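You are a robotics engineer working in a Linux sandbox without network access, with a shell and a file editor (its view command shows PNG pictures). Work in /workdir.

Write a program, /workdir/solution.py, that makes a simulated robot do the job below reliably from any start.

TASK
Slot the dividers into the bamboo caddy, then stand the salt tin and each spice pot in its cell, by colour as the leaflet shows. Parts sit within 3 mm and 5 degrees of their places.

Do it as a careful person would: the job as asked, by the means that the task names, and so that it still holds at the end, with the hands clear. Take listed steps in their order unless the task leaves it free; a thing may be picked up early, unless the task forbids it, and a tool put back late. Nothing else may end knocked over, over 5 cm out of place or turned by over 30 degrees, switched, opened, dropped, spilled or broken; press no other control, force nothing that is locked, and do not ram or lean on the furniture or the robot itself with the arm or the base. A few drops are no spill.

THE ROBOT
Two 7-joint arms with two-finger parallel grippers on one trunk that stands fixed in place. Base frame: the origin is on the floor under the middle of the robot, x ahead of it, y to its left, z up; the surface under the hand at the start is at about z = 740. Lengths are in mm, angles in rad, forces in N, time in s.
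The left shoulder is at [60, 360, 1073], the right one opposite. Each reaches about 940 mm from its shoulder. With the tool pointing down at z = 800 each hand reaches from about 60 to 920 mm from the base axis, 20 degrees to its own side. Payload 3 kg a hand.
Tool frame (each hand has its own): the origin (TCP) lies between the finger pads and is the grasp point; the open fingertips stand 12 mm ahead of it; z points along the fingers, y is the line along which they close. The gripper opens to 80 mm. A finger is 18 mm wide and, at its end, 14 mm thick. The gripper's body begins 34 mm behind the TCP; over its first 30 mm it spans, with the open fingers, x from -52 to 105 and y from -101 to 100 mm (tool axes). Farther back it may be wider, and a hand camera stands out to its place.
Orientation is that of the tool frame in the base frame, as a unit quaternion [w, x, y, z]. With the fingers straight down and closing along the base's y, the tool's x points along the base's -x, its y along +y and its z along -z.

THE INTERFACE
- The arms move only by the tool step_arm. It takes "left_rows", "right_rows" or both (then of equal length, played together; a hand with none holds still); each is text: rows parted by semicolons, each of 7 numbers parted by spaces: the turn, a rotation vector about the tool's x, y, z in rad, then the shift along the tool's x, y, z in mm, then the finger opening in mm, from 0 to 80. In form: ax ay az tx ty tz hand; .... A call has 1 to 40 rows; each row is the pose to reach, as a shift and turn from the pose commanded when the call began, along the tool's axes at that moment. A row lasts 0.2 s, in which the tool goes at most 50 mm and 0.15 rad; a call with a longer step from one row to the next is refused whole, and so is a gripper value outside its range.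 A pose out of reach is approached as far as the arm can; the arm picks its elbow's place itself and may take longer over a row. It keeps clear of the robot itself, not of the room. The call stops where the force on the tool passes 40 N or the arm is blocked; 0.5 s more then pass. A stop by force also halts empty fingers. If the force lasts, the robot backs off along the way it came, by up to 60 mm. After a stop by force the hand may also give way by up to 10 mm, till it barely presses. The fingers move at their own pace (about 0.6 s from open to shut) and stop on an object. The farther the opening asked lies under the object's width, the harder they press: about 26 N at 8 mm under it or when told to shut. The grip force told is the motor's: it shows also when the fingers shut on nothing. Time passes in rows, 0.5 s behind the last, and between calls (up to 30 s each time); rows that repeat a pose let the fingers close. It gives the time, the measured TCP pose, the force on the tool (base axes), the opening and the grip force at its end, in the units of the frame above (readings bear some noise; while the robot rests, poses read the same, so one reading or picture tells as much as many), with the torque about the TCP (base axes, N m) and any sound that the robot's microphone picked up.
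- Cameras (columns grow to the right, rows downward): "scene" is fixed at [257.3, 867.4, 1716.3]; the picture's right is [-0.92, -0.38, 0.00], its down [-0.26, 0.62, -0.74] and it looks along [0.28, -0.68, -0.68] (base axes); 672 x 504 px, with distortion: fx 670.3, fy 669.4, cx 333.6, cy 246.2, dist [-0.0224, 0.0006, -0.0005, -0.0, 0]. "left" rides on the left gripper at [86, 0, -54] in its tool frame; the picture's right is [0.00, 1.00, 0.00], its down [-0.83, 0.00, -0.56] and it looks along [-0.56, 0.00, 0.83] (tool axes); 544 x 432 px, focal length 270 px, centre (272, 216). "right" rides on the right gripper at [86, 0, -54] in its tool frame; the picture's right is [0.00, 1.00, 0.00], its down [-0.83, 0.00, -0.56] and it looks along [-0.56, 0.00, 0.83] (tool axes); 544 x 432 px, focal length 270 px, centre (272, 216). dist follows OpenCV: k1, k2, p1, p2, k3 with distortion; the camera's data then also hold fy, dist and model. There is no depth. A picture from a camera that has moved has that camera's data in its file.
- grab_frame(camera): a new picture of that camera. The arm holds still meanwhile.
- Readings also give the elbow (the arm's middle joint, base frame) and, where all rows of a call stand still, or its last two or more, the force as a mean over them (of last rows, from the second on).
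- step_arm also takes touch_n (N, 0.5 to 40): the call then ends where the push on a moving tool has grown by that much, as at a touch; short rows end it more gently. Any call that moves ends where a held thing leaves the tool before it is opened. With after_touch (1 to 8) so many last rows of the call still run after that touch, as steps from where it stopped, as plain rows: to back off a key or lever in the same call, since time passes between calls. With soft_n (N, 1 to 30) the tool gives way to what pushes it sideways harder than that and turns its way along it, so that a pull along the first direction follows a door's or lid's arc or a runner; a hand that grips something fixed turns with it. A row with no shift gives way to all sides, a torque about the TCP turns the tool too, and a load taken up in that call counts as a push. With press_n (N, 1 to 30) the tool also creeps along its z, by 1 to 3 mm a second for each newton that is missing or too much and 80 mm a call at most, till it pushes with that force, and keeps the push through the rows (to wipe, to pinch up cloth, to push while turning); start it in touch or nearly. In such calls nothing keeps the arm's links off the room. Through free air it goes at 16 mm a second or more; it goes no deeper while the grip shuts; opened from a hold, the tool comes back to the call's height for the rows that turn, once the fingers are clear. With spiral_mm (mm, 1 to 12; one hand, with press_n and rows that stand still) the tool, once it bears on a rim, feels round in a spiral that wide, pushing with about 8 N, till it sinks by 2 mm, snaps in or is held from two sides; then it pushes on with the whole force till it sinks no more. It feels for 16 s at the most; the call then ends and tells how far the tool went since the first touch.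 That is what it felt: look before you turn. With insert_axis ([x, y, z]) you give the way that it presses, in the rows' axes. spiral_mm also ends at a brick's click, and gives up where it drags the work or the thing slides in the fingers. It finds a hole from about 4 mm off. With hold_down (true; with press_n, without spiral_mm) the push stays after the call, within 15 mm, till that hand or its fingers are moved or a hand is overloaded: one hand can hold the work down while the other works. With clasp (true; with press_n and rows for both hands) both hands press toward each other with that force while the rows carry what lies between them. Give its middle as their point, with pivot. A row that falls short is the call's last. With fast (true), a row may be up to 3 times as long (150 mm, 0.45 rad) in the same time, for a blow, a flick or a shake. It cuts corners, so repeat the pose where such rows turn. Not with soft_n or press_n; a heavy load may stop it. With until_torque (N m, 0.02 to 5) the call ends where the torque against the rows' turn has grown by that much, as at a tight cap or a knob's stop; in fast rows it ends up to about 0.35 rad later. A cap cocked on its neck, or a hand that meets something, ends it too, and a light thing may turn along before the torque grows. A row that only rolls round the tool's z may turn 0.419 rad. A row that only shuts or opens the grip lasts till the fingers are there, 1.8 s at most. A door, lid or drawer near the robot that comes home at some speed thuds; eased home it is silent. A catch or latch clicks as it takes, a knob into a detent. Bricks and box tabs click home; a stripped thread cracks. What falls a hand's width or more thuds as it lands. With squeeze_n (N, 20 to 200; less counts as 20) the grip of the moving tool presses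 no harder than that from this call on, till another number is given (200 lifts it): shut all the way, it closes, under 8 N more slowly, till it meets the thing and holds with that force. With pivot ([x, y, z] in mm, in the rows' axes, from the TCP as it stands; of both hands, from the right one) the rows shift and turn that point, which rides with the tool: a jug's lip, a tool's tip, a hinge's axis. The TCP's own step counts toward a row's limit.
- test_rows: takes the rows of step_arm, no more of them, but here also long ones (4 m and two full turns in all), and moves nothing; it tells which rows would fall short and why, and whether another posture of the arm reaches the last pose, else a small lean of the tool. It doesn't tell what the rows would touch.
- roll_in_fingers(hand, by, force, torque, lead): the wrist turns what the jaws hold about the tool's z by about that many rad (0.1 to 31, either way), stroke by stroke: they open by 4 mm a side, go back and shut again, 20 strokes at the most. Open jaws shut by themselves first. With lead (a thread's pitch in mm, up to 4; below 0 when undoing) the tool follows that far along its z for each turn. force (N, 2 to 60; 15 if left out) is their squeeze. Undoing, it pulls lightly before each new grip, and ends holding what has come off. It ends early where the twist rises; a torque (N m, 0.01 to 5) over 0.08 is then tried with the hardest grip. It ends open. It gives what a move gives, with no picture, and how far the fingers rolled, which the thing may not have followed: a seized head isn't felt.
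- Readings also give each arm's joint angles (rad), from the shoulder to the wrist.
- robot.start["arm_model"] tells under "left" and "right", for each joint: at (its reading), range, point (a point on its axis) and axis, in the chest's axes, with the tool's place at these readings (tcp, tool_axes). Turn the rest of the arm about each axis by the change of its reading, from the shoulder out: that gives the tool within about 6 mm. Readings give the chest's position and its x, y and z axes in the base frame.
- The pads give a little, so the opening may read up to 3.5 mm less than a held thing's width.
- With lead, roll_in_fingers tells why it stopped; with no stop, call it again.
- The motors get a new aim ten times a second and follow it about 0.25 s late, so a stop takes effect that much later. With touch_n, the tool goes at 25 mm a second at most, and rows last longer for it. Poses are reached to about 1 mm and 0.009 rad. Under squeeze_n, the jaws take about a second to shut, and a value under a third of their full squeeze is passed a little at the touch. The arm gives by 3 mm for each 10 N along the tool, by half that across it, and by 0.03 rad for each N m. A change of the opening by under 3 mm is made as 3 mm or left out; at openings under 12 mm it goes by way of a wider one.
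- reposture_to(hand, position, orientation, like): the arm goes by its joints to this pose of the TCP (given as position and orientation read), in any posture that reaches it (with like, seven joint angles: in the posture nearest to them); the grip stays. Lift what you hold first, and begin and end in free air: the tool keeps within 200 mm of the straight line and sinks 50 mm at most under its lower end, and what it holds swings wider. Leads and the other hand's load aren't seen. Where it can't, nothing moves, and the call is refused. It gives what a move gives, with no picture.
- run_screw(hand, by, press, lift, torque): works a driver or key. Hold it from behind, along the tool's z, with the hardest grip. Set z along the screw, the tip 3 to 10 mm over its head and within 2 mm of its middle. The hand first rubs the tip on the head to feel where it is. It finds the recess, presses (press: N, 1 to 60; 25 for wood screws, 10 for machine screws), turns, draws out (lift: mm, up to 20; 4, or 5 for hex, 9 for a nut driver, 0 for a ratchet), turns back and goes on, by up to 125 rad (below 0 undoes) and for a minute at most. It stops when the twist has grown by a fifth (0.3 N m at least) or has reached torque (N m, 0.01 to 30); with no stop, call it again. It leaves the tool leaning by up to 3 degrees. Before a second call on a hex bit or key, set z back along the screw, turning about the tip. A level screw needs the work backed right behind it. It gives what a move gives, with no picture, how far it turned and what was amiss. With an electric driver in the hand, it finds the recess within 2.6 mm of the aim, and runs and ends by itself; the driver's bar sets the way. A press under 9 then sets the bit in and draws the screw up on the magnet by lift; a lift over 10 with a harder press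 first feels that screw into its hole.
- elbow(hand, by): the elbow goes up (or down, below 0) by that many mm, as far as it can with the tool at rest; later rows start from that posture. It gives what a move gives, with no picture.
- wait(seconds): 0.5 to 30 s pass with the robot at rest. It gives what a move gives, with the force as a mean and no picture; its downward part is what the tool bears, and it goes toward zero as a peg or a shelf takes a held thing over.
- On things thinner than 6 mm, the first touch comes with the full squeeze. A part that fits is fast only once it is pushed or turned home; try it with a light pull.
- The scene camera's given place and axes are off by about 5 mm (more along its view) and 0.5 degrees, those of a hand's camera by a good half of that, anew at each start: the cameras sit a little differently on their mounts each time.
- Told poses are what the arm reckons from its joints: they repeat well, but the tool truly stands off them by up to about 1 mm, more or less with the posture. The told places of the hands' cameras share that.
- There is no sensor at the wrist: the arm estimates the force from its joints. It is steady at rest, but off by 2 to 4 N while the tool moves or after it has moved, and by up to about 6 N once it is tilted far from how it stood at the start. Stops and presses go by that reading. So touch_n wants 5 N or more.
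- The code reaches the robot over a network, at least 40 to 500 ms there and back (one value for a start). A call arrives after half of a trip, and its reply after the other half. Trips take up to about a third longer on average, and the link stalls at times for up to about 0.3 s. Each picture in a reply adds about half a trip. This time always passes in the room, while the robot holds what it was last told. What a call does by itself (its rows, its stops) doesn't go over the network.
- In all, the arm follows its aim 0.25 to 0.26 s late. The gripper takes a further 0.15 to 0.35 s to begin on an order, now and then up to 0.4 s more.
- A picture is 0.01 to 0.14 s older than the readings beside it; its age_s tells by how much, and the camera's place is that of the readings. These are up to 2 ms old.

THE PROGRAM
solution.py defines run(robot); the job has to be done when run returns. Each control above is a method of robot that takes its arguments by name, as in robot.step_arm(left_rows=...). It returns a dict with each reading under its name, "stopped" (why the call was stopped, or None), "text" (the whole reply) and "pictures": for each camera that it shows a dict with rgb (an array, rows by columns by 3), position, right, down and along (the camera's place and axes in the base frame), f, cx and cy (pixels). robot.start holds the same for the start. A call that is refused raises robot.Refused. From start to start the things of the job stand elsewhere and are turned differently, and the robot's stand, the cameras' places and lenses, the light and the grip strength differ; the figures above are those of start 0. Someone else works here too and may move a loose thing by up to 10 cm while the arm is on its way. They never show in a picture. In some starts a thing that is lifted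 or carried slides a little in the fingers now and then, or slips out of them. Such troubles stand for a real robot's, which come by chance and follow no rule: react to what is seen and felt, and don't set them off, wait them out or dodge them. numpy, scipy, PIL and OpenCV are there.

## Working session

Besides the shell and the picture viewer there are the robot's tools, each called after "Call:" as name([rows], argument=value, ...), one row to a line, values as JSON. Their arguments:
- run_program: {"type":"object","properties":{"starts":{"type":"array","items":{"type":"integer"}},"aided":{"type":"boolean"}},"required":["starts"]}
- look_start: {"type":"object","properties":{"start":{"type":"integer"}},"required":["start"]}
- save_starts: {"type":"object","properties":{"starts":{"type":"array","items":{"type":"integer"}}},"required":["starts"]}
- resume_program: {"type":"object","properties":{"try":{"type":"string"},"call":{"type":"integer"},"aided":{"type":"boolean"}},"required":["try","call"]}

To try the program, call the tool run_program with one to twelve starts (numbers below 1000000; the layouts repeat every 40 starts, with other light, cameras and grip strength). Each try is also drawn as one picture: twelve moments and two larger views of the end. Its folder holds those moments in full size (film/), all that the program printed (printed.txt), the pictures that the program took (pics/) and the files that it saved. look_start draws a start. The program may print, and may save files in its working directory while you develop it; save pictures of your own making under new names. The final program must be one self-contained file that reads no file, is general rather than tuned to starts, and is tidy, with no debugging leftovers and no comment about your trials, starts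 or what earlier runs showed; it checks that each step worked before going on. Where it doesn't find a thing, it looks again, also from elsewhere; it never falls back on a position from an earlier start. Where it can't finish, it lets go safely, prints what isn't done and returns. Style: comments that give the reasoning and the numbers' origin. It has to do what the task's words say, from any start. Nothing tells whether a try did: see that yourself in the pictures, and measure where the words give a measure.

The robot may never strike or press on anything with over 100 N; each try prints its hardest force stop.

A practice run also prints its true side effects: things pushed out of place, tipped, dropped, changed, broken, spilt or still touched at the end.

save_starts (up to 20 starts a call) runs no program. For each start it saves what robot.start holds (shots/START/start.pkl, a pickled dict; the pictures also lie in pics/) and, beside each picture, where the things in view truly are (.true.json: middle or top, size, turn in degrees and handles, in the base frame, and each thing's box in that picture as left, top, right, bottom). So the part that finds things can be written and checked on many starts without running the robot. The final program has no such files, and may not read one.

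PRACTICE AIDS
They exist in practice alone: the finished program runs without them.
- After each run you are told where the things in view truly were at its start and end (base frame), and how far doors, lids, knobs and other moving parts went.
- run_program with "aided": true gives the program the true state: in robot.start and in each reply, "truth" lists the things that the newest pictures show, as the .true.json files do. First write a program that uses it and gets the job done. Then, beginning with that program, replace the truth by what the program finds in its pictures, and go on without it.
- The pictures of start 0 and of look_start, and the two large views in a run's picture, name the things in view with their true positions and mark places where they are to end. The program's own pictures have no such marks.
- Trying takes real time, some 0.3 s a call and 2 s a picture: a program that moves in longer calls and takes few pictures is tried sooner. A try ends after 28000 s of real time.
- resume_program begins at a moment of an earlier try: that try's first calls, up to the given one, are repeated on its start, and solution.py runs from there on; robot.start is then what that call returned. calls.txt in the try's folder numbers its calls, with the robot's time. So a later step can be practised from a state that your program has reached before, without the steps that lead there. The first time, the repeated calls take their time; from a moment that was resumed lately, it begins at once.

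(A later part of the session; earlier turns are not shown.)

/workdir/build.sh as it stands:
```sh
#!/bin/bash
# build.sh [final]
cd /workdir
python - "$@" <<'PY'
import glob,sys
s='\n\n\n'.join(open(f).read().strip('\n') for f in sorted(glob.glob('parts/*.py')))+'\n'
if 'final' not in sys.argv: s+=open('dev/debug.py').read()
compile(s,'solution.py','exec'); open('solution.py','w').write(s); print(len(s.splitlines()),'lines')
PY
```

```bash
cd /workdir && cat parts/55_bench.py dev/debug.py
```

```text
# ----------------------------------------------------------------------------
# What is where
# ----------------------------------------------------------------------------

HALF_TURN = pose(turn=(0, 0, np.pi))
# A thing that is where it is thought to be shows 70 to 100 % of its edge points, and chance
# edges in a cluttered picture give about 30 %.
GOOD_SUPPORT = 0.6


class Thing:
    def __init__(self, name, kind, colour, seat=None):
        self.name, self.kind, self.colour = name, kind, colour
        self.seat = seat and pose((*seat[:2], FLOOR), (0, 0, np.radians(seat[2])))     # its pose in the caddy
        self.place = None        # its pose when last seen; None while it is held or not found
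        self.origin = None       # where it was last picked up
        self.seated = False


def kit():
    """The parts in the leaflet's order, with x, y and turn of their seats in the caddy."""
    return [Thing("long divider", LONG, "walnut", (0, 0, 0)),
            Thing("left cross divider", CROSS, "walnut", (-60, 0, 90)),
            Thing("right cross divider", CROSS, "walnut", (60, 0, 90)),
            Thing("short divider", SHORT, "walnut", (0, -28.75, 90)),
            Thing("salt tin", TIN, None, (0, 30, 0))] + [
        Thing(colour + " pot", POT, colour, (x, y, 0)) for colour, x, y in (
            ("black", -90, 30), ("blue", 90, 30),
            ("red", -90, -30), ("yellow", -30, -30), ("green", 30, -30), ("orange", 90, -30))]


class Bench:
    """The things of the job, and how to find them in pictures."""

    def __init__(self):
        self.caddy, self.leaflet = Thing("caddy", CADDY, "wood"), Thing("leaflet", LEAFLET, None)
        self.parts = kit()
        # In this order things are sought: each explains away what a later one might be taken for.
        self.things = [self.caddy] + self.parts[4:] + [self.leaflet] + self.parts[:4]

    def known(self, but):
        return [thing for thing in self.things if thing.place is not None and thing not in but]

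    def shapes(self, *but):
        return [(thing.kind.shape, thing.place) for thing in self.known(but)]

    def obstacles(self, *but):
        return [(thing.kind.hull, thing.place) for thing in self.known(but)] + [(TABLE, np.eye(4))]

    def goal_of(self, part):
        return self.caddy.place @ part.seat

    def set_place(self, thing, place):
        """Note where a thing is. What is seated rides with the caddy."""
        if thing is self.caddy and thing.place is not None:
            for part in self.parts:
                if part.seated:
                    part.place = place @ inverse(thing.place) @ part.place
        thing.place = place

    def measure(self, thing, pictures, doubt=5.0, guess=None, spread=None, frame=None):
        """Fit a thing near where it was last seen: by its colour first and, if that is poor, by edges alone."""
        guess = thing.place if guess is None else guess
        frame = pose(guess[:3, 3], (0, 0, yaw_of(guess))) if frame is None else frame
        if spread is None:        # the turn of an upright pot does not show
            spread = STANDING[:5] + (1e-3 if thing.kind is POT and lean_of(guess) < 0.3 else STANDING[5],)
        fits = []
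        for colour in dict.fromkeys((thing.colour, None)):
            fits.append(fit(thing.kind.shape, colour, guess, pictures, self.shapes(thing), spread, frame, doubt))
            if fits[-1].support > 0.85:
                break
        return max(fits, key=lambda found: found.support)

    def confirm(self, thing, picture, doubt=5.0, spread=None):
        found = self.measure(thing, [picture], doubt, spread=spread)
        if found.support < GOOD_SUPPORT or found.count < 20:
            raise Trouble(f"the {thing.name} is not where it was")
        self.set_place(thing, found.place)

    def find(self, thing, pictures):
        """Seek a thing all over the table. One that has been picked up before may have fallen over."""
        rests = ["racked" if thing.kind in DIVIDERS else "standing"]
        if thing.origin is not None:
            rests += ["lying"] + ["lying over", "standing"] * (thing.kind in DIVIDERS)
        riders = [part for part in self.parts if part.seated and thing is self.caddy]
        colour = "bamboo" if thing is self.caddy else thing.colour
        found = search(thing.kind, colour, pictures, self.shapes(thing, *riders), rests)
        if not (found and found.likeness > 0.2 and found.support > 0.5):
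            return False
        if thing is self.caddy and thing.place is not None and found.place[:2, 0] @ thing.place[:2, 0] < 0:
            found.place = found.place @ HALF_TURN        # it has been moved, but hardly turned round
        self.set_place(thing, found.place)
        return True

    def take_stock(self, pictures, held):
        """Check every loose thing that these pictures should show, and seek those that are gone.
        Gives the things that are still missing."""
        missing = []
        for thing in self.things:
            if thing.seated or thing in held:
                continue
            found = self.measure(thing, pictures) if thing.place is not None else None
            if found and found.support > GOOD_SUPPORT and found.count > 50:
                self.set_place(thing, found.place)
            elif found is None or (found.expected > 50 and found.support <= GOOD_SUPPORT and thing is not self.leaflet):
                missing.append(thing)
        for thing in missing:
            if thing is not self.caddy:       # its last place still tells which side is its front
                thing.place = None
        return [thing for thing in missing if not self.find(thing, pictures)]

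    def face_caddy(self, pictures):
        """Settle which long wall is the front: it has a groove in the middle, which shows dark."""
        def brightness(xs, side):
            points = apply(self.caddy.place, box(xs, (59 * side,), (RIM,)))
            return np.mean([sample(picture.hsv, picture.project(points)[0])[:, 2] for picture in pictures])

        front, back = (brightness((-1.5, 0, 1.5), side) / brightness((-14, -11, 11, 14), side) for side in (-1, 1))
        if abs(front - back) < 0.15:          # the groove is about half as bright as the rim
            raise Trouble("the caddy's front cannot be told from its back")
        if back < front:
            self.caddy.place = self.caddy.place @ HALF_TURN

    def free_spots(self, part):
        """Places on the bare table between the arms where a part may stay for a while."""
        cells = sorted(itertools.product(range(420, 700, 35), range(-140, 141, 35)), key=lambda xy: np.hypot(xy[0] - 540, xy[1]))
        for x, y in cells:
            if all(other.kind.hull.gap(apply(inverse(other.place), [(x, y, TABLE_Z + 20)]))[0] > part.kind.shape.radius + 15
                   for other in self.known([part])):
                yield on_table(x, y)


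# ---------------- development logging (not part of the final program) ----------------
import pickle as _pickle, time as _time, traceback as _traceback
np.set_printoptions(precision=2, suppress=True, linewidth=220)
_LOG = open("log.txt", "w")
_SHOTS, _STATE = [], {"calls": 0, "t": 0, "truth": None, "job": None, "depth": 0}
_print = print


def _log(*a):
    _print(*a, file=_LOG, flush=True)


def print(*a):
    if not any(isinstance(x, str) and x in ("off by", "groove") for x in a):
        _print(*a)
    _log("PRINT", *a)


class _Spy:
    def __init__(self, robot):
        self._r, self.start, self.Refused = robot, robot.start, robot.Refused

    def __getattr__(self, name):
        def call(**kw):
            _STATE["calls"] += 1
            rep = getattr(self._r, name)(**kw)
            _STATE["t"] = rep.get("t", _STATE["t"])
            if name == "grab_frame":
                _STATE["truth"] = rep.get("truth")
            elif name == "step_arm":
                h = "left" if "left_rows" in kw else "right"
                rows = kw[h + "_rows"].split(";")
                _log(f"  #{_STATE['calls']} t{rep['t']} {h[0]} n{len(rows)} last[{' '.join('%.3g' % round(float(v), 3) for v in rows[-1].split())}]",
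                     {k: v for k, v in kw.items() if "rows" not in k} or "", rep[h + "_position"], "w", rep[h + "_grip_width"], "F", rep[h + "_contact_force"],
                     "STOP " + rep["stopped"][:400] if rep["stopped"] else "", *[f"{k[:22]}={v}" for k, v in rep.items() if k not in self.start and k != "truth" and "allow" not in k and "mean force" not in k])
            else:
                _log(f"  #{_STATE['calls']} {name}", rep.get("text", "")[:300].replace("\n", " | "))
            return rep
        return call


_look = Arm.look


def _look_logged(self):
    p = _look(self)
    job = _STATE["job"]
    p.index = len(_SHOTS)
    _SHOTS.append(dict(data={k: v for k, v in p.data.items() if k != "rgb"}, png=cv2.imencode(".png", np.asarray(p.data["rgb"]))[1], hand=self.hand,
                       width=self.width, seat=self.camera.told_seat, error=self.camera.error, grey=self.camera.grey, truth=_STATE["truth"],
                       load=self.load and self.load.name, held=self.held, call=_STATE["calls"],
                       things={t.name: (t.place, t.seated) for t in job.bench.things}))
    extra = ""
    if self.load and _STATE["truth"]:
        c = apply(p.tool @ self.held, self.load.kind.shape.centre)
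        t = min(_STATE["truth"], key=lambda t: np.linalg.norm(c - t["centre"]))
        extra = f"held {t['name']}: true-believed (tool axes) {(t['centre'] - c) @ p.tool[:3, :3]} tilt {t['tilt']}"
    _log(f"  #{_STATE['calls']} PIC {p.index} {self.hand} {extra}")
    return p


Arm.look = _look_logged
_fit, _search = fit, search
_NAMES = {id(k.shape): n for n, k in dict(caddy=CADDY, long=LONG, cross=CROSS, short=SHORT, pot=POT, tin=TIN, leaflet=LEAFLET).items()}


def _err(shape, place):
    if not _STATE["truth"]:
        return ""
    c = apply(place, shape.centre)
    t = min(_STATE["truth"], key=lambda t: np.linalg.norm(c - t["centre"]) + 99 * (_NAMES[id(shape)] not in t["name"]))
    return f"err {c - t['centre']} dyaw {(np.degrees(yaw_of(place)) - t['yaw'] + 90) % 180 - 90:.1f}"


def fit(shape, colour, guess, pictures, *a, **k):
    r = _fit(shape, colour, guess, pictures, *a, **k)
    if not _STATE["depth"]:
        d = twist(inverse(guess) @ r.place)
        _log(f"     fit {_NAMES.get(id(shape))} {colour} pics{[getattr(p, 'index', -1) for p in pictures]} S{r.support:.2f} n{r.count} moved {d[:3]} {np.degrees(d[3:])} {_err(shape, r.place)}",
             f"seat {twist(pictures[0].camera.error) * (1, 1, 1, 57.3, 57.3, 57.3)}" if k.get("calibrate") else "")
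    return r


def search(kind, colour, pictures, *a, **k):
    _STATE["depth"] += 1
    t0 = _time.time()
    r = _search(kind, colour, pictures, *a, **k)
    _STATE["depth"] -= 1
    _log(f"     search {_NAMES[id(kind.shape)]} {colour} pics{[getattr(p, 'index', -1) for p in pictures]} {_time.time() - t0:.1f}s",
         r and f"L{r.likeness:.2f} S{r.support:.2f} n{r.count} {r.rest} at {r.place[:3, 3]} {np.degrees(yaw_of(r.place)):.0f}")
    return r


def _trace(name):
    inner = getattr(Job, name)

    def outer(self, *a, **k):
        _STATE["job"] = self
        _log(name.upper(), *[getattr(x, "name", getattr(x, "hand", "")) for x in a])
        try:
            r = inner(self, *a, **k)
            if name == "watch":
                h = a[0].load.kind.shape.size[0] / 2
                _log("   ENDS", apply(inverse(a[0].load.seat) @ r, [(-h, 0, 0), (h, 0, 0)]).ravel() - (0, 0, 40, 0, 0, 40))
            return r
        finally:
            pass
    setattr(Job, name, outer)


for _name in list(vars(Job)):
    if callable(getattr(Job, _name)) and _name[0] != "_" and _name not in (
            "other", "tall", "look", "go", "park", "take_turn", "views", "rise", "measure_load", "tool_for", "side_view", "stopovers", "persist", "lower", "check_seat", "advance", "work"):
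        _trace(_name)
_run = run


def run(robot):
    t0 = _time.time()
    try:
        _run(_Spy(robot))
    except Exception:
        _log(_traceback.format_exc())
        _print("CRASH", _traceback.format_exc().splitlines()[-1])
    finally:
        _pickle.dump(_SHOTS, open("shots.pkl", "wb"))
        _print(f"[{_STATE['calls']} calls, {len(_SHOTS)} pictures, robot {_STATE['t']} s, real {_time.time() - t0:.0f} s]")
```

```bash
cd /workdir && cat parts/60_job.py
```

```text
# ----------------------------------------------------------------------------
# The job
# ----------------------------------------------------------------------------

ATTEMPTS = 8         # for each part
PLAY = 0.5           # between a divider's end and the bottom of its groove
LEAD = 6.0           # how much sooner one end of a divider goes in than the other
# Spreads of a held part's pose, in its own frame: between the pads it can slide and turn, but
# hardly shift sideways. A divider is seen in its plane by one camera and across it by the other.
IN_FINGERS = (6, 0.3, 6, 0.005, 0.1, 0.005)
IN_PLANE = (8, 1e-3, 8, 1e-5, 0.15, 1e-5)
ACROSS = (1e-3, 0.5, 1e-3, 1e-5, 1e-5, 0.004)


class Job:
    def __init__(self, robot):
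        self.arms = [Arm(robot, hand) for hand in HANDS]
        self.active = self.arms[0]
        self.bench = Bench()
        self.caddy = self.bench.caddy
        self.surveyed = False
        self.leeway = 45.0       # how far the caddy may still be drawn; 50 would be out of place

    # -- getting about --

    def other(self, arm):
        return self.arms[arm is self.arms[0]]

    def tall(self):
        leaflet = self.bench.leaflet
        return [] if leaflet.place is None else [(LEAFLET.hull, leaflet.place)]

    def go(self, arm, goal):
        other = self.other(arm)
        arm.move(*route(arm, goal, self.tall() + body_of(other, other.tool)))

    def park(self, arm):
        home = hand_pose((350, 430 * arm.side, 1060))
        if apart(arm.tool, home)[0] > 10:
            self.go(arm, home)

    def take_turn(self, arm):
        self.park(self.other(arm))
        self.active = arm

    def rise(self, arm):
        """Go straight up, slowly enough to draw a part out from between others."""
        arm.move(lifted(arm, arm.aim), step=15)

    # -- looking --

    def look(self, arm):
        """Take a picture, and see how a pot or the tin sits in the fingers."""
        if arm.load and abs(arm.width - arm.load.kind.width) > 4:
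            raise Trouble(f"the {arm.load.name} has slipped from the fingers")
        picture = arm.look()
        if arm.load:
            if arm.load.kind not in DIVIDERS:
                self.measure_load(arm, picture, IN_FINGERS, 6)
            picture.blockers.append((arm.load.kind.shape, arm.tool @ arm.held))
        return picture

    def measure_load(self, arm, picture, spread, doubt):
        guess = arm.tool @ arm.held
        found = self.bench.measure(arm.load, [picture], doubt, guess, spread, guess)
        if found.support > GOOD_SUPPORT:
            arm.held = inverse(arm.tool) @ found.place
        return found.support > GOOD_SUPPORT

    def overview(self, arm):
        pictures = []
        for x in (600, 400):
            self.go(arm, hand_pose((x, 240 * arm.side, 1070)))
            pictures.append(self.look(arm))
        return pictures

    def views(self, arm, point, spins, distance, **options):
        """Pictures of a point with the hand spun by these angles, as far as the arm can take them."""
        self.take_turn(arm)
        pictures = []
        for spin in spins:
            tool = viewpoint(arm, point, spin, distance, self.tall(), **options)
            if tool is not None:
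                self.go(arm, tool)
                pictures.append(self.look(arm))
        return pictures

    def calibrate(self, arm):
        """Find the camera's true seat from three views of the caddy, with the hand spun between them."""
        pictures = self.views(arm, apply(self.caddy.place, (0, 0, RIM)), np.radians((50, -25, -100)) * arm.side, 260)
        if len(pictures) < 2:
            raise Trouble(f"the {arm.hand} camera cannot get a view of the caddy")
        before = arm.camera.error
        found = fit(CADDY.shape, "wood", self.caddy.place, pictures, self.bench.shapes(self.caddy), doubt=10, calibrate=True)
        if found.support < 0.8:       # less would mean that it stood differently in one of the views
            arm.camera.error = before
            raise Trouble("the caddy is not where it was")
        self.caddy.place = found.place
        return pictures

    def survey(self):
        """Find everything from above, then calibrate both hand cameras on the caddy."""
        bench = self.bench
        for thing in bench.things:
            thing.place = None
        pictures = [picture for arm in self.arms for picture in self.overview(arm)]
        for thing in bench.things:
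            if not bench.find(thing, pictures) and thing in (self.caddy, bench.leaflet):
                raise Trouble(f"the {thing.name} has not been found")
        close = [picture for arm in self.arms[::-1] for picture in self.calibrate(arm)]
        bench.face_caddy(close)
        for thing in bench.known([self.caddy]):
            thing.place = bench.measure(thing, pictures).place
        self.surveyed = True

    def face_short(self, part):
        """Settle which end of the short divider has the tab, which shows only from the side."""
        arm = min(self.arms, key=lambda arm: np.linalg.norm(part.place[:3, 3] - arm.shoulder))
        centre = apply(part.place, SHORT.shape.centre)
        across = (yaw_of(part.place) - arm.bearing(centre)) % np.pi - np.pi / 2
        pictures = self.views(arm, centre, [across * 0.8], 190, slant=0.65)
        fits = [self.bench.measure(part, pictures, 7, part.place @ turn) for turn in (np.eye(4), HALF_TURN)] if pictures else []
        found = max(fits, key=lambda found: found.support, default=None)
        if found is None or found.support < GOOD_SUPPORT:
            raise Trouble("the short divider is not where it was")
        part.place = found.place

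    def look_again(self, point):
        """Look round a point, and over the whole table if something is still missing then."""
        held = [arm.load for arm in self.arms]
        pictures = self.views(self.active, point, np.radians((20, -70)) * self.active.side, 330)
        if not pictures or self.bench.take_stock(pictures, held):
            for arm in (self.other(self.active), self.active):
                self.take_turn(arm)
                pictures += self.overview(arm)
            self.bench.take_stock(pictures, held)

    # -- taking hold --

    def grasp(self, thing, arm, tool):
        """Close the fingers on a thing, looking at it from above and again between the fingers.
        Gives its pose in the tool's frame."""
        grip = inverse(thing.place) @ tool
        self.take_turn(arm)
        arm.opening = thing.kind.width + APPROACH
        self.go(arm, lifted(arm, tool))
        self.bench.confirm(thing, self.look(arm))
        tool = thing.place @ grip
        arm.move(at_height(tool, arm.aim[2, 3]))
        if arm.feel_down(tool[2, 3]) > 3:
            raise Trouble(f"something is in the way of the {thing.name}")
        # From here a divider is seen end on, which tells little of its place along its length.
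        self.bench.confirm(thing, self.look(arm), 3, (0.01, 5, 0.01, 1e-4, 1e-4, 0.05) if thing.kind in DIVIDERS else None)
        tool = thing.place @ grip
        if apart(arm.tool, tool)[0] > 1.5:
            arm.move(tool)
        opening = arm.opening
        arm.set_grip(0)
        if abs(arm.width - thing.kind.width) > 4:
            arm.set_grip(opening)
            raise Trouble(f"the grip on the {thing.name} is wrong")
        # The fingers have drawn the thing to their middle; along them it sits as it was seen.
        miss = twist(inverse(arm.tool) @ tool)
        return pose(miss[:3] * (1, 0, 1), miss[3:] * (0, 1, 0)) @ inverse(grip)

    def pick(self, part, arm, tool):
        arm.held, arm.load = self.grasp(part, arm, tool), part
        part.origin, part.place, part.seated = part.place, None, False
        self.rise(arm)

    def let_go(self, arm, margin):
        part = arm.load
        arm.set_grip(part.kind.width + margin)
        arm.load, part.place = None, arm.tool @ arm.held
        self.rise(arm)

    # -- putting in --

    def tool_for(self, arm, inside):
        """The tool pose that has the load at this pose in the caddy."""
        return self.caddy.place @ inside @ inverse(arm.held)

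    def lower(self, arm, inside):
        """Line the load up over a pose in the caddy, then feel down to it."""
        tool = self.tool_for(arm, inside)
        arm.move(at_height(tool, arm.aim[2, 3]))
        if arm.feel_down(tool[2, 3]) > 3:
            raise Trouble(f"the {arm.load.name} has met something over the rim")

    def press_home(self, arm, seat):
        """Sink until the floor bears the load. At 10 N the arm gives 3 mm, so it aims that much deeper."""
        left = arm.feel_down(self.tool_for(arm, seat)[2, 3] - 3, 10, 2) - 3
        if left > 3:
            raise Trouble(f"the {arm.load.name} is stuck {left:.0f} mm over its seat")

    def stand(self, arm, seat):
        """Stand a pot or the tin in its cell, which leaves it 2 or 3 mm a side."""
        over = shifted(seat, (0, 0, RIM - FLOOR + 7))
        self.lower(arm, over)
        self.bench.confirm(self.caddy, self.look(arm), 3)
        arm.move(self.tool_for(arm, over))
        arm.centre(arm.held[:3, 3], apply(self.caddy.place, seat[:3, 3]))
        self.press_home(arm, seat)

    def post_watcher(self, arm, seat):
        """Bring the other hand to where it sees the divider go in, and is not in this hand's way."""
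        watcher, over = self.other(arm), shifted(seat, (0, 0, RIM - FLOOR))
        hands = [body_of(arm, tool)[0] for tool in (self.tool_for(arm, over), self.tool_for(arm, seat), arm.tool)]
        for room in (60, 85, 110):       # the robot keeps its hands about 50 mm apart
            post = watch_post(watcher, arm.load.kind.shape, self.caddy.place @ over, hands, room, self.tall(), self.bench.obstacles())
            if post is not None:
                self.go(watcher, post)
                if not arm.meets_other(shifted(self.tool_for(arm, seat), (0, 0, -10))):
                    return
        raise Trouble(f"the {watcher.hand} hand has nowhere to watch from")

    def side_view(self, arm):
        """The other hand's picture of the work, with its pose corrected to agree with the caddy."""
        picture = self.other(arm).look()
        picture.blockers.append((hand_shape(round(arm.width)), arm.tool))
        picture.blockers += [(arm.load.kind.shape, arm.tool @ arm.held)] if arm.load else []
        found = self.bench.measure(self.caddy, [picture], 3, spread=(2, 2, 2, 0.005, 0.005, 0.005))
        if found.support < GOOD_SUPPORT:
            raise Trouble("the caddy is not where it was")
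        picture.told = self.caddy.place @ inverse(found.place) @ picture.told
        del picture.blockers[2:]
        return picture

    def watch(self, arm):
        """Measure a held divider against the caddy, which each picture shows too, so that the
        errors of cameras and arms drop out. Gives its pose in the caddy."""
        own = self.look(arm)
        self.bench.confirm(self.caddy, own, 3)
        side = self.side_view(arm)
        if not any(self.measure_load(arm, side, IN_PLANE, doubt) for doubt in (4, 12, 25)):
            raise Trouble(f"the {arm.load.name} cannot be made out in the fingers")
        del own.blockers[1:]
        self.measure_load(arm, own, ACROSS, 1)
        return inverse(self.caddy.place) @ arm.tool @ arm.held

    def slot(self, arm, seat):
        """Slot a divider in, one end before the other.

        It has half a millimetre of play, less than the arm's steps in place and turn add up to,
        and an end that catches only swivels it in the fingers, with too little force to be felt.
        So each end is centred by itself, and the other hand's camera sees whether both are in.
        """
        half = arm.load.kind.shape.size[0] / 2
        tilt = min(LEAD / (2 * half), 0.05)

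        def tilted(end, depth, gap):
            """The pose that has this end's lower corner so far under the rim and from its groove's bottom."""
            return seat @ pose((end * (half + PLAY - gap), 0, RIM - FLOOR - depth), (0, -tilt, 0)) @ pose((-end * half, 0, 0))

        def enter(end, gap):
            corner, inside = (end * half, 0, 0), tilted(end, 4, gap)
            arm.centre(apply(arm.held, corner), apply(self.caddy.place @ inside, corner))
            arm.feel_down(self.tool_for(arm, inside)[2, 3], step=2)

        self.post_watcher(arm, seat)
        self.lower(arm, tilted(-1, -14, 1.3))
        self.watch(arm)
        self.lower(arm, tilted(-1, -3, 1.3))
        self.watch(arm)
        enter(-1, 1.3)
        enter(1, 0.7)       # the first end now all but touches, which leaves this one all the play
        if apply(self.watch(arm), box((-half, half), (0,), (0,)))[:, 2].max() > RIM - 2:
            raise Trouble(f"the {arm.load.name} has caught on the rim")
        arm.move(self.tool_for(arm, shifted(seat, (0, 0, RIM - FLOOR - 10))), step=2, touch_n=10)
        self.press_home(arm, seat)

    def put(self, arm):
        """Put the load into its seat, or down on the table if this grip does not get it there."""
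        part, bench = arm.load, self.bench
        self.take_turn(arm)
        tool, _ = best_tool(arm, part.kind, bench.goal_of(part), inverse(arm.held), part.kind.width + RELEASE, bench.obstacles())
        if tool is None:
            return self.set_down(arm, self.stopovers(part))
        seat = inverse(self.caddy.place) @ tool @ arm.held
        self.go(arm, lifted(arm, tool))
        bench.confirm(self.caddy, self.look(arm))
        (self.slot if part.kind in DIVIDERS else self.stand)(arm, seat)
        self.let_go(arm, RELEASE)
        part.place, part.seated = self.caddy.place @ seat, True
        picture = self.look(arm)
        bench.confirm(self.caddy, picture)
        self.check_seat(part, [self.side_view(arm) if part.kind in DIVIDERS else picture])

    def check_seat(self, part, pictures):
        spread = (1, 0.3, 4, 0.002, 0.05, 0.002) if part.kind in DIVIDERS else (4, 4, 1, 0.01, 0.01, 0.05 if part.kind is TIN else 1e-3)
        found = self.bench.measure(part, pictures, 3, spread=spread)
        miss = twist(inverse(part.place) @ found.place)
        print(part.name, "off by", miss[:3].round(1), np.degrees(miss[3:]).round(1), round(found.support, 2))

    # -- getting round what is out of reach --

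    def stopovers(self, part):
        """Poses on the table from which a part can be taken anew: upright, or else, for a pot
        that cannot be stood up as it lies, lying with its cap toward the robot."""
        spots = list(itertools.islice(self.bench.free_spots(part), 6))
        poses = [spot @ pose(turn=(0, 0, yaw)) for spot in spots for yaw in (0, np.pi / 2)]
        if part.kind is POT:
            poses += [spot @ pose(turn=(0, 0, yaw)) @ rest_pose(POT, "lying") for spot in spots for yaw in (-1.57, -0.8, -2.3)]
        return poses

    def set_down(self, arm, places):
        part = arm.load
        tools = (best_tool(arm, part.kind, place, inverse(arm.held), part.kind.width + APPROACH, self.bench.obstacles())[0] for place in places)
        tool = next((tool for tool in tools if tool is not None), None)
        if tool is None:
            raise Trouble(f"there is no room to put the {part.name} down")
        self.go(arm, lifted(arm, tool))
        self.look(arm)
        if arm.feel_down(tool[2, 3] + 12) > 3 or arm.feel_down(tool[2, 3] - 3, step=1.5) > 8:
            raise Trouble(f"something is under the {part.name}")
        self.let_go(arm, APPROACH)

    def draw_caddy(self, part):
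        """Draw the caddy nearer by its front wall, just so far that a hand reaches this part's seat."""
        bench, caddy = self.bench, self.caddy
        loose = bench.obstacles(caddy, *(other for other in bench.parts if other.seated))[:-1]
        for distance, angle in itertools.product(np.arange(20, self.leeway + 1, 8), (0, 0.4, -0.4, 0.8, -0.8)):
            shift = -distance * np.array([np.cos(angle), np.sin(angle), 0])
            drawn, goal = shifted(caddy.place, shift), shifted(bench.goal_of(part), shift)
            if (clearance([(CADDY.hull, drawn)], loose) > 8
                    and plan_carry(self.arms, part.kind, goal, goal, [(CADDY.hull, drawn)] + self.tall())):
                break
        else:
            raise Trouble(f"neither hand reaches the seat of the {part.name}")
        plan = plan_carry(self.arms, CADDY, caddy.place, caddy.place, bench.obstacles(caddy))
        if plan is None:
            raise Trouble("neither hand can take hold of the caddy")
        arm = plan[0]
        held = self.grasp(caddy, *plan)
        self.leeway -= distance
        arm.follow(arm.line(arm.aim, shifted(arm.aim, shift), 4), touch_n=15)
        arm.set_grip(CADDY.width + RELEASE)
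        bench.set_place(caddy, arm.tool @ held)
        self.rise(arm)
        bench.confirm(caddy, self.look(arm))

    def advance(self, part):
        """Take a part one step on: into its seat if that can be done, else to where it can."""
        bench, kind = self.bench, part.kind
        if self.active.load is part:
            return self.put(self.active)
        if part.place is None:
            raise Trouble(f"the {part.name} has not been found")
        if kind is SHORT:
            self.face_short(part)
        goal, obstacles = bench.goal_of(part), bench.obstacles(part)
        plan = plan_carry(self.arms, kind, part.place, goal, obstacles)
        if plan is None and plan_carry(self.arms, kind, goal, goal, obstacles) is None:
            return self.draw_caddy(part)
        for stopover in self.stopovers(part) if plan is None else ():
            plan = plan or plan_carry(self.arms, kind, part.place, stopover, obstacles)
        if plan is None:
            raise Trouble(f"neither hand can take the {part.name}")
        self.pick(part, *plan)

    # -- the whole --

    def recover(self):
        """Get clear of the work, and find out how things stand now."""
        arm = self.active
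        point = at_height(arm.tool, TABLE_Z + 20)[:3, 3]
        if arm.load and abs(arm.width - arm.load.kind.width) > 4:
            arm.load = None
        self.rise(arm)
        if arm.load is None:
            arm.opening = 80.0
        elif self.bench.measure(self.caddy, [self.look(arm)]).support > 0.8:
            return
        if self.surveyed:
            self.look_again(point)

    def persist(self, done, step):
        """Repeat a step until done, recovering after each trouble. Gives whether it got there."""
        troubled = False
        for _ in range(ATTEMPTS):
            try:
                if troubled:
                    self.recover()
                for _ in range(6):
                    if done():
                        return True
                    step()
            except Trouble as trouble:
                print(f"Trying again: {trouble}.")
                troubled = True
        return done()

    def work(self):
        if self.persist(lambda: self.surveyed, self.survey):
            for part in self.bench.parts[:LAST]:
                if not self.persist(lambda: part.seated, lambda: self.advance(part)):
                    break
        if self.active.load:
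            self.set_down(self.active, [self.active.load.origin])
        for arm in self.arms:
            self.park(arm)
        print("not done:", [part.name for part in self.bench.parts[:LAST] if not part.seated])


LAST = 4


def run(robot):
    job = Job(robot)
    try:
        job.work()
    except Trouble as trouble:
        print("Not done:", trouble)
```

```bash
cd /workdir && grep -h "test_rows" runs/012_start*/log.txt | cut -c1-260 | sort | uniq -c | sort -rn | head -5; sed -i 's/^LAST = 4/LAST = 11/' parts/60_job.py && ./build.sh && grep -e ENDS -e "off by" -e Trying runs/012_start5/log.txt | cut -c1-200; cat dev/lg.sh; cat dev/show.py; cat dev/ed.py
```

```text
      4   #33 test_rows every row is in reach
      2   #64 test_rows every row is in reach
      1   #97 test_rows every row is in reach
      1   #84 test_rows every row is in reach
      1   #78 test_rows every row is in reach
1573 lines
   ENDS [ 118.86   -0.04   16.25 -122.09    0.11   21.25]
   ENDS [ 119.09   -0.17    2.97 -121.84   -0.04    8.7 ]
   ENDS [ 120.      0.21  -10.48 -120.91    0.32   -3.81]
PRINT long divider off by [-0.4  0.  -0.7] [ 0. -0.  0.] 0.63
   ENDS [-60.82  -0.41  17.06  60.11  -0.38  21.27]
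   ENDS [-58.69  -0.34   2.47  62.06  -0.18  10.28]
   ENDS [-59.66  -0.68  -9.23  61.02  -0.47  -0.49]
PRINT Trying again: the left cross divider has caught on the rim.
   ENDS [-59.89   0.32  14.24  60.95   0.46  20.46]
   ENDS [-59.84  -0.12   3.45  61.07  -0.06   8.14]
   ENDS [-60.4   -0.03 -10.46  60.46   0.12  -4.59]
PRINT left cross divider off by [-0.1  0.   0.7] [-0.   1.7  0. ] 0.69
   ENDS [ 60.31   1.04  16.56 -60.63   0.31  20.27]
   ENDS [ 59.12  -0.27   1.29 -61.52  -0.02  10.68]
   ENDS [ 60.3   -0.3  -11.7  -60.38   0.07  -2.97]
PRINT right cross divider off by [ 0.   0.  -0.5] [-0.  -0.2  0. ] 0.5
   ENDS [-31.17  -0.02  14.62  32.2   -0.06  18.66]
   ENDS [-31.56   0.84   4.    31.89   0.79   6.53]
   ENDS [-31.68   0.29  -7.53  31.74   0.27  -4.43]
PRINT short divider off by [-0.  -0.  -0.2] [0.  0.1 0. ] 0.5
#!/bin/bash
# lg.sh RUN FROM_PATTERN NLINES
f=$(ls -d /workdir/runs/$1)/log.txt
grep -A${3:-30} -m${4:-1} -e "$2" $f | sed -e 's/  */ /g' -e 's/\[ /[/g' -e "s/{'touch_n': \([0-9]*\)}/T\1/" -e 's/stopped in row/row/' -e 's/; the commanded.*//' -e 's/true-believed (tool axes)/d/' -e 's/ sd \[[^]]*\]//' | cut -c1-${W:-170}
# show.py RUN idx... : montage of the program's pictures with the believed poses drawn in
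exec(open('/workdir/dev/vis.py').read().replace('[1-3]*','[0-9]*'))
KINDS={t.name:t for t in kit()}; KINDS['caddy']=Thing('caddy',CADDY,'bamboo'); KINDS['leaflet']=Thing('leaflet',LEAFLET,None)
def load(run):
    S=pickle.load(open(glob.glob(f'/workdir/runs/{run}')[0]+'/shots.pkl','rb')); return S
def pic(S,i,final=True):
    s=S[i]; c=Camera(s['seat']); c.grey=s['grey']
    c.error=[x for x in S if x['hand']==s['hand']][-1]['error'] if final else s['error']
    p=Picture(dict(s['data'],rgb=cv2.imdecode(s['png'],1)),c,s['width']); p.index=i; return p
def items(S,i):
    s=S[i]; it=[(KINDS[n].kind.shape,pl) for n,(pl,_) in s['things'].items() if pl is not None and n in KINDS]
    if s['load']: it.append((KINDS[s['load']].kind.shape,pic(S,i).tool@s['held']))
    return it
if __name__=='__main__':
    S=load(sys.argv[1]); a=[x for x in sys.argv[2:] if x.isdigit()]; plain='plain' in sys.argv
    k=2 if len(a)<=2 else 1
    ims=[]
    for i in map(int,a):
        im=draw(pic(S,i),[] if plain else items(S,i),k); cv2.putText(im,str(i),(5,425*k),0,.7,(255,255,0),2); ims.append(im)
    mont(ims,min(3,len(ims)) if k==1 else 1 if len(ims)==1 else 2,'/workdir/pics/m.png')
def sub(f,a,b):
    f='/workdir/parts/'+f if '/' not in f else f
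    s=open(f).read(); assert s.count(a)==1,(f,s.count(a),a); open(f,'w').write(s.replace(a,b))
def between(f,a,z,b):
    f='/workdir/parts/'+f if '/' not in f else f
    s=open(f).read(); i=s.index(a); j=s.index(z,i+1) if z else len(s); open(f,'w').write(s[:i]+b+s[j:])
```

Call:
run_program(starts=[0,15,32,38], aided=true)

```text
start 0: the program ran to its end; ended at 501 s after 300 calls; force stops 1, the hardest at 40 N; side effects: sc paprika is still touched; picture: runs/013_start0/film.png
truly, at the start (base frame, mm): bamboo caddy middle [711.0, 3.0, 763.0], turned -83.0 degrees; long divider middle [705.0, 300.0, 768.0], turned -2.0 degrees; cross divider middle [653.0, 257.0, 768.0], turned -2.0 degrees; cross divider middle [651.0, 212.0, 768.0], turned -2.0 degrees; short divider middle [785.0, 229.0, 768.0], turned -2.0 degrees; paprika pot middle [561.0, -326.0, 783.0], turned -31.0 degrees; turmeric pot middle [761.0, -189.0, 783.0], turned 133.0 degrees; oregano pot middle [655.0, -344.0, 783.0], turned -58.0 degrees; cumin pot middle [481.0, -69.0, 783.0], turned -150.0 degrees; pepper pot middle [597.0, -201.0, 783.0], turned -146.0 degrees; juniper pot middle [417.0, -215.0, 783.0], turned 118.0 degrees; sea salt tin middle [570.0, 35.0, 781.0], turned 100.0 degrees; pulp strainer middle [595.0, -480.0, 755.0], turned -90.0 degrees; divider holder middle [703.0, 255.0, 749.0], turned -92.0 degrees
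truly, at the end (base frame, mm): bamboo caddy middle [713.0, 2.0, 763.0], turned -84.0 degrees; long divider middle [713.0, 2.0, 766.0], turned -84.0 degrees; cross divider middle [720.0, -58.0, 766.0], turned 6.0 degrees; cross divider middle [706.0, 61.0, 766.0], turned 6.0 degrees; short divider middle [685.0, -2.0, 766.0], turned 6.0 degrees; paprika pot middle [497.0, -306.0, 783.0], turned -27.0 degrees; turmeric pot middle [761.0, -189.0, 783.0], turned 133.0 degrees; oregano pot middle [655.0, -344.0, 783.0], turned -58.0 degrees; cumin pot middle [481.0, -69.0, 783.0], turned -150.0 degrees; pepper pot middle [733.0, 94.0, 789.0], turned -137.0 degrees; juniper pot middle [752.0, -85.0, 789.0], turned 151.0 degrees; sea salt tin middle [743.0, 4.0, 787.0], turned 96.0 degrees; pulp strainer middle [595.0, -480.0, 755.0], turned -90.0 degrees; spouted juice bowl middle [716.0, -571.0, 762.0], turned -102.0 degrees
Trying again: the blue pot has not been found.
Trying again: the red pot is not where it was.
Trying again: the red pot is stuck 11 mm over its seat.
Trying again: the red pot is stuck 11 mm over its seat.
Trying again: the red pot is stuck 11 mm over its seat.
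Trying again: the red pot is stuck 10 mm over its seat.
Trying again: the red pot is stuck 10 mm over its seat.
Trying again: the red pot is stuck 10 mm over its seat.
Trying again: the red pot is stuck 10 mm over its seat.
Not done: something is under the red pot
[300 calls, 102 pictures, robot 500.5 s, real 1199 s]

start 15: the program ran to its end; ended at 505 s after 294 calls; force stops 0; side effects: none; picture: runs/013_start15/film.png
truly, at the start (base frame, mm): bamboo caddy middle [794.0, 46.0, 763.0], turned -93.0 degrees; long divider middle [761.0, 345.0, 768.0], turned -11.0 degrees; cross divider middle [703.0, 311.0, 768.0], turned -11.0 degrees; cross divider middle [695.0, 267.0, 768.0], turned -11.0 degrees; short divider middle [830.0, 264.0, 768.0], turned -11.0 degrees; paprika pot middle [579.0, -290.0, 783.0], turned 49.0 degrees; turmeric pot middle [839.0, -186.0, 783.0], turned -68.0 degrees; oregano pot middle [793.0, -312.0, 783.0], turned -13.0 degrees; cumin pot middle [541.0, -107.0, 783.0], turned -49.0 degrees; pepper pot middle [741.0, -146.0, 783.0], turned 126.0 degrees; juniper pot middle [651.0, -181.0, 783.0], turned 144.0 degrees; sea salt tin middle [650.0, 96.0, 781.0], turned 103.0 degrees; divider holder middle [752.0, 301.0, 749.0], turned -101.0 degrees; pulp strainer middle [695.0, -430.0, 755.0], turned -90.0 degrees
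truly, at the end (base frame, mm): bamboo caddy middle [792.0, 46.0, 763.0], turned -93.0 degrees; long divider middle [792.0, 46.0, 766.0], turned -93.0 degrees; cross divider middle [795.0, 105.0, 766.0], turned 177.0 degrees; cross divider middle [789.0, -15.0, 766.0], turned -3.0 degrees; short divider middle [763.0, 47.0, 766.0], turned -3.0 degrees; paprika pot middle [520.0, -306.0, 765.0], turned 106.0 degrees; turmeric pot middle [839.0, -186.0, 783.0], turned -68.0 degrees; oregano pot middle [793.0, -312.0, 783.0], turned -13.0 degrees; cumin pot middle [541.0, -107.0, 783.0], turned -49.0 degrees; pepper pot middle [826.0, 135.0, 789.0], turned 88.0 degrees; juniper pot middle [818.0, -45.0, 789.0], turned 153.0 degrees; sea salt tin middle [821.0, 43.0, 787.0], turned 87.0 degrees
Trying again: the salt tin is stuck 39 mm over its seat.
Trying again: the salt tin is stuck 39 mm over its seat.
Trying again: the red pot has not been found.
Trying again: the left arm did not arrive: stopped in row 5 (left hand): the held thing left the tool; the commanded pose is now the measured one.
Trying again: the red pot is not where it was.
Trying again: the red pot is not where it was.
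Trying again: the red pot is not where it was.
Trying again: the red pot is not where it was.
Trying again: the red pot is not where it was.
Trying again: the red pot is not where it was.
not done: ['red pot', 'yellow pot', 'green pot', 'orange pot']
[294 calls, 102 pictures, robot 505.0 s, real 1117 s]

start 32: the program ran to its end; ended at 602 s after 315 calls; force stops 0; side effects: none; picture: runs/013_start32/film.png
truly, at the start (base frame, mm): bamboo caddy middle [811.0, 19.0, 763.0], turned -86.0 degrees; long divider middle [767.0, 321.0, 768.0], turned -2.0 degrees; cross divider middle [716.0, 277.0, 768.0], turned -2.0 degrees; cross divider middle [715.0, 232.0, 768.0], turned -2.0 degrees; short divider middle [849.0, 251.0, 768.0], turned -2.0 degrees; paprika pot middle [628.0, -317.0, 783.0], turned 5.0 degrees; turmeric pot middle [840.0, -170.0, 783.0], turned -20.0 degrees; oregano pot middle [816.0, -359.0, 783.0], turned -79.0 degrees; cumin pot middle [539.0, 19.0, 783.0], turned 156.0 degrees; pepper pot middle [730.0, -201.0, 783.0], turned -88.0 degrees; juniper pot middle [611.0, -183.0, 783.0], turned -178.0 degrees; sea salt tin middle [606.0, 113.0, 781.0], turned -165.0 degrees; divider holder middle [766.0, 276.0, 749.0], turned -92.0 degrees; pulp strainer middle [695.0, -430.0, 755.0], turned -90.0 degrees; drip dish middle [655.0, -575.0, 749.0], turned -90.0 degrees
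truly, at the end (base frame, mm): bamboo caddy middle [790.0, 20.0, 763.0], turned -86.0 degrees; long divider middle [790.0, 20.0, 766.0], turned -86.0 degrees; cross divider middle [794.0, -40.0, 766.0], turned 4.0 degrees; cross divider middle [786.0, 80.0, 766.0], turned -176.0 degrees; short divider middle [761.0, 18.0, 766.0], turned 4.0 degrees; paprika pot middle [755.0, 108.0, 789.0], turned -42.0 degrees; turmeric pot middle [759.0, 49.0, 789.0], turned -2.0 degrees; oregano pot middle [762.0, -11.0, 789.0], turned -97.0 degrees; cumin pot middle [766.0, -71.0, 789.0], turned 120.0 degrees; pepper pot middle [815.0, 113.0, 789.0], turned -124.0 degrees; juniper pot middle [826.0, -68.0, 789.0], turned -174.0 degrees; sea salt tin middle [821.0, 23.0, 787.0], turned 92.0 degrees
Trying again: the short divider is stuck 18 mm over its seat.
not done: []
[315 calls, 101 pictures, robot 601.4 s, real 1371 s]

start 38: the program ran to its end; ended at 548 s after 303 calls; force stops 0; side effects: none; picture: runs/013_start38/film.png
truly, at the start (base frame, mm): bamboo caddy middle [783.0, 151.0, 763.0], turned -89.0 degrees; long divider middle [688.0, 461.0, 768.0], turned -24.0 degrees; cross divider middle [624.0, 441.0, 768.0], turned -24.0 degrees; cross divider middle [606.0, 400.0, 768.0], turned -24.0 degrees; short divider middle [737.0, 366.0, 768.0], turned -24.0 degrees; paprika pot middle [810.0, -206.0, 783.0], turned -43.0 degrees; turmeric pot middle [853.0, -60.0, 783.0], turned -169.0 degrees; oregano pot middle [949.0, -176.0, 783.0], turned 23.0 degrees; cumin pot middle [649.0, 143.0, 783.0], turned -2.0 degrees; pepper pot middle [742.0, -48.0, 783.0], turned -74.0 degrees; juniper pot middle [622.0, 62.0, 783.0], turned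 -78.0 degrees; sea salt tin middle [520.0, 156.0, 781.0], turned 170.0 degrees; pulp strainer middle [695.0, -280.0, 755.0], turned -90.0 degrees; drip dish middle [655.0, -425.0, 749.0], turned -90.0 degrees; divider holder middle [670.0, 420.0, 749.0], turned -114.0 degrees; spouted juice bowl middle [816.0, -371.0, 762.0], turned -102.0 degrees
truly, at the end (base frame, mm): bamboo caddy middle [783.0, 151.0, 763.0], turned -89.0 degrees; long divider middle [783.0, 151.0, 766.0], turned -89.0 degrees; cross divider middle [783.0, 210.0, 766.0], turned 1.0 degrees; cross divider middle [784.0, 91.0, 766.0], turned 1.0 degrees; short divider middle [755.0, 150.0, 766.0], turned 1.0 degrees; paprika pot middle [752.0, 241.0, 789.0], turned 46.0 degrees; turmeric pot middle [753.0, 180.0, 789.0], turned -155.0 degrees; oregano pot middle [949.0, -176.0, 783.0], turned 23.0 degrees; cumin pot middle [649.0, 143.0, 783.0], turned -2.0 degrees; pepper pot middle [812.0, 241.0, 789.0], turned -98.0 degrees; juniper pot middle [813.0, 61.0, 789.0], turned -73.0 degrees; sea salt tin middle [814.0, 150.0, 787.0], turned 91.0 degrees; drip dish middle [655.0, -425.0, 749.0], turned -90.0 degrees; divider holder middle [669.0, 420.0, 749.0], turned -114.0 degrees
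Trying again: neither hand can take the green pot.
Trying again: neither hand can take the green pot.
Trying again: neither hand can take the green pot.
Trying again: neither hand can take the green pot.
Trying again: neither hand can take the green pot.
Trying again: neither hand can take the green pot.
Trying again: neither hand can take the green pot.
Trying again: neither hand can take the green pot.
not done: ['green pot', 'orange pot']
[303 calls, 97 pictures, robot 547.9 s, real 1211 s]
```

```bash
cd /workdir && grep -h -e "off by" runs/013_start*/log.txt | grep -v divider | cut -c1-120; W=200 dev/lg.sh 013_start0 'blue pot has not' 2;  grep -n -e "^PICK" -e "Trying" -e STOP runs/013_start0/log.txt | cut -c1-130 | tail -40
```

```text
PRINT salt tin off by [-1.1 -0.5 -0. ] [-0.1  0.7 -0.1] 0.96
PRINT black pot off by [ 0.8  0.4 -0.1] [ 0.1 -0.   0. ] 0.86
PRINT blue pot off by [-1.  -1.1  0.1] [0.1 0.1 0. ] 0.93
PRINT salt tin off by [-1.4  0.8 -0.2] [-0.1  0.  -0.8] 0.88
PRINT black pot off by [-0.5  1.7 -0.2] [-0.3 -0.2 -0. ] 0.86
PRINT blue pot off by [ 0.1  0.1 -0.3] [-0.6  0.5 -0. ] 0.92
PRINT salt tin off by [-1.   0.7  0.1] [ 0.  -0.2 -1.9] 0.91
PRINT black pot off by [-0.7  1.5 -0. ] [-0.1  0.1 -0. ] 0.8
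PRINT blue pot off by [-0.4 -0.3 -0.3] [ 0.  -0.1 -0. ] 0.89
PRINT red pot off by [-0.1 -0.1  0.3] [ 0.2  0.  -0. ] 0.97
PRINT yellow pot off by [-0.4  0.2  0.3] [-0.   0.2  0. ] 0.97
PRINT green pot off by [-1.   0.2 -0.2] [-0.2  0.3 -0. ] 0.97
PRINT orange pot off by [ 0.2 -0.2 -0.1] [-0.1 -0.   0. ] 1.0
PRINT salt tin off by [-1.1 -0.7 -0.2] [-0.1  0.7  0.1] 0.94
PRINT black pot off by [-0.6  0.7 -0.4] [-0.1 -0.  -0. ] 0.86
PRINT blue pot off by [-1.   0.3 -0.9] [0.2 0.  0. ] 1.0
PRINT red pot off by [ 0.8  1.2 -0.2] [-0.   0.1 -0. ] 0.93
PRINT yellow pot off by [ 1.1  0.5 -0.6] [ 0.1 -0.4  0. ] 0.96
PRINT Trying again: the blue pot has not been found.
RECOVER
 #189 t310.1 l n2 last[0 -0 -0 -0 0 0 47] [732.5, 94.9, 873.6] w 47.3 F [0.1, 0.0, -0.7] 
57:PICK long divider left 
122:PICK left cross divider left 
190:PICK right cross divider left 
264:PICK short divider left 
332:PICK salt tin left 
365:PICK black pot left 
400:PRINT Trying again: the blue pot has not been found.
435:PICK blue pot right 
469:PICK red pot right 
475:PRINT Trying again: the red pot is not where it was.
491:PICK red pot right 
501:  #234 t383.7 r n2 last[-0 -0 -0 0 0 0 0]  [497.8, -305.4, 820.1] w 37.4 F [-1.0, 2.5, -3.0] STOP stopped in row 1 (right hand
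518:  #242 t400.6 r n25 last[-0 0 0 0.138 0.108 49.9 0] {'touch_n': 10} [672.3, 88.0, 837.4] w 36.8 F [0.1, 2.4, -0.7] STOP stoppe
519:PRINT Trying again: the red pot is stuck 11 mm over its seat.
541:  #251 t415.3 r n25 last[-0 -0 0 0.172 0.126 49.9 0] {'touch_n': 10} [672.1, 87.3, 837.4] w 36.8 F [-0.8, 0.6, 0.0] STOP stopp
542:PRINT Trying again: the red pot is stuck 11 mm over its seat.
564:  #260 t430.1 r n25 last[0 -0 -0 0.19 0.131 49.9 0] {'touch_n': 10} [671.9, 88.0, 837.5] w 36.8 F [-0.7, 2.1, 0.1] STOP stoppe
565:PRINT Trying again: the red pot is stuck 11 mm over its seat.
587:  #269 t444.9 r n25 last[-0 -0 0 0.21 0.138 49.3 0] {'touch_n': 10} [671.4, 87.1, 837.3] w 36.8 F [0.5, 2.5, 0.5] STOP stopped
588:PRINT Trying again: the red pot is stuck 10 mm over its seat.
610:  #278 t460.0 r n26 last[0 -0 -0 0.223 0.135 50.3 0] {'touch_n': 10} [671.7, 87.3, 837.3] w 36.8 F [-1.3, 2.6, 0.1] STOP stopp
611:PRINT Trying again: the red pot is stuck 10 mm over its seat.
633:  #287 t474.8 r n25 last[0 0 -0 0.234 0.131 49.9 0] {'touch_n': 10} [671.8, 88.1, 837.4] w 36.8 F [-0.7, 1.2, 0.8] STOP stoppe
634:PRINT Trying again: the red pot is stuck 10 mm over its seat.
656:  #296 t489.9 r n25 last[-0 0 0 0.241 0.125 49.7 0] {'touch_n': 10} [672.0, 87.1, 837.5] w 36.8 F [-0.2, 3.1, -0.9] STOP stopp
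657:PRINT Trying again: the red pot is stuck 10 mm over its seat.
664:  #300 t500.5 r n10 last[-0 0 0 0.039 0.018 14.8 0] {'touch_n': 7.0} [497.1, -304.9, 831.5] w 36.8 F [-0.9, 1.0, -0.8] STOP st
```

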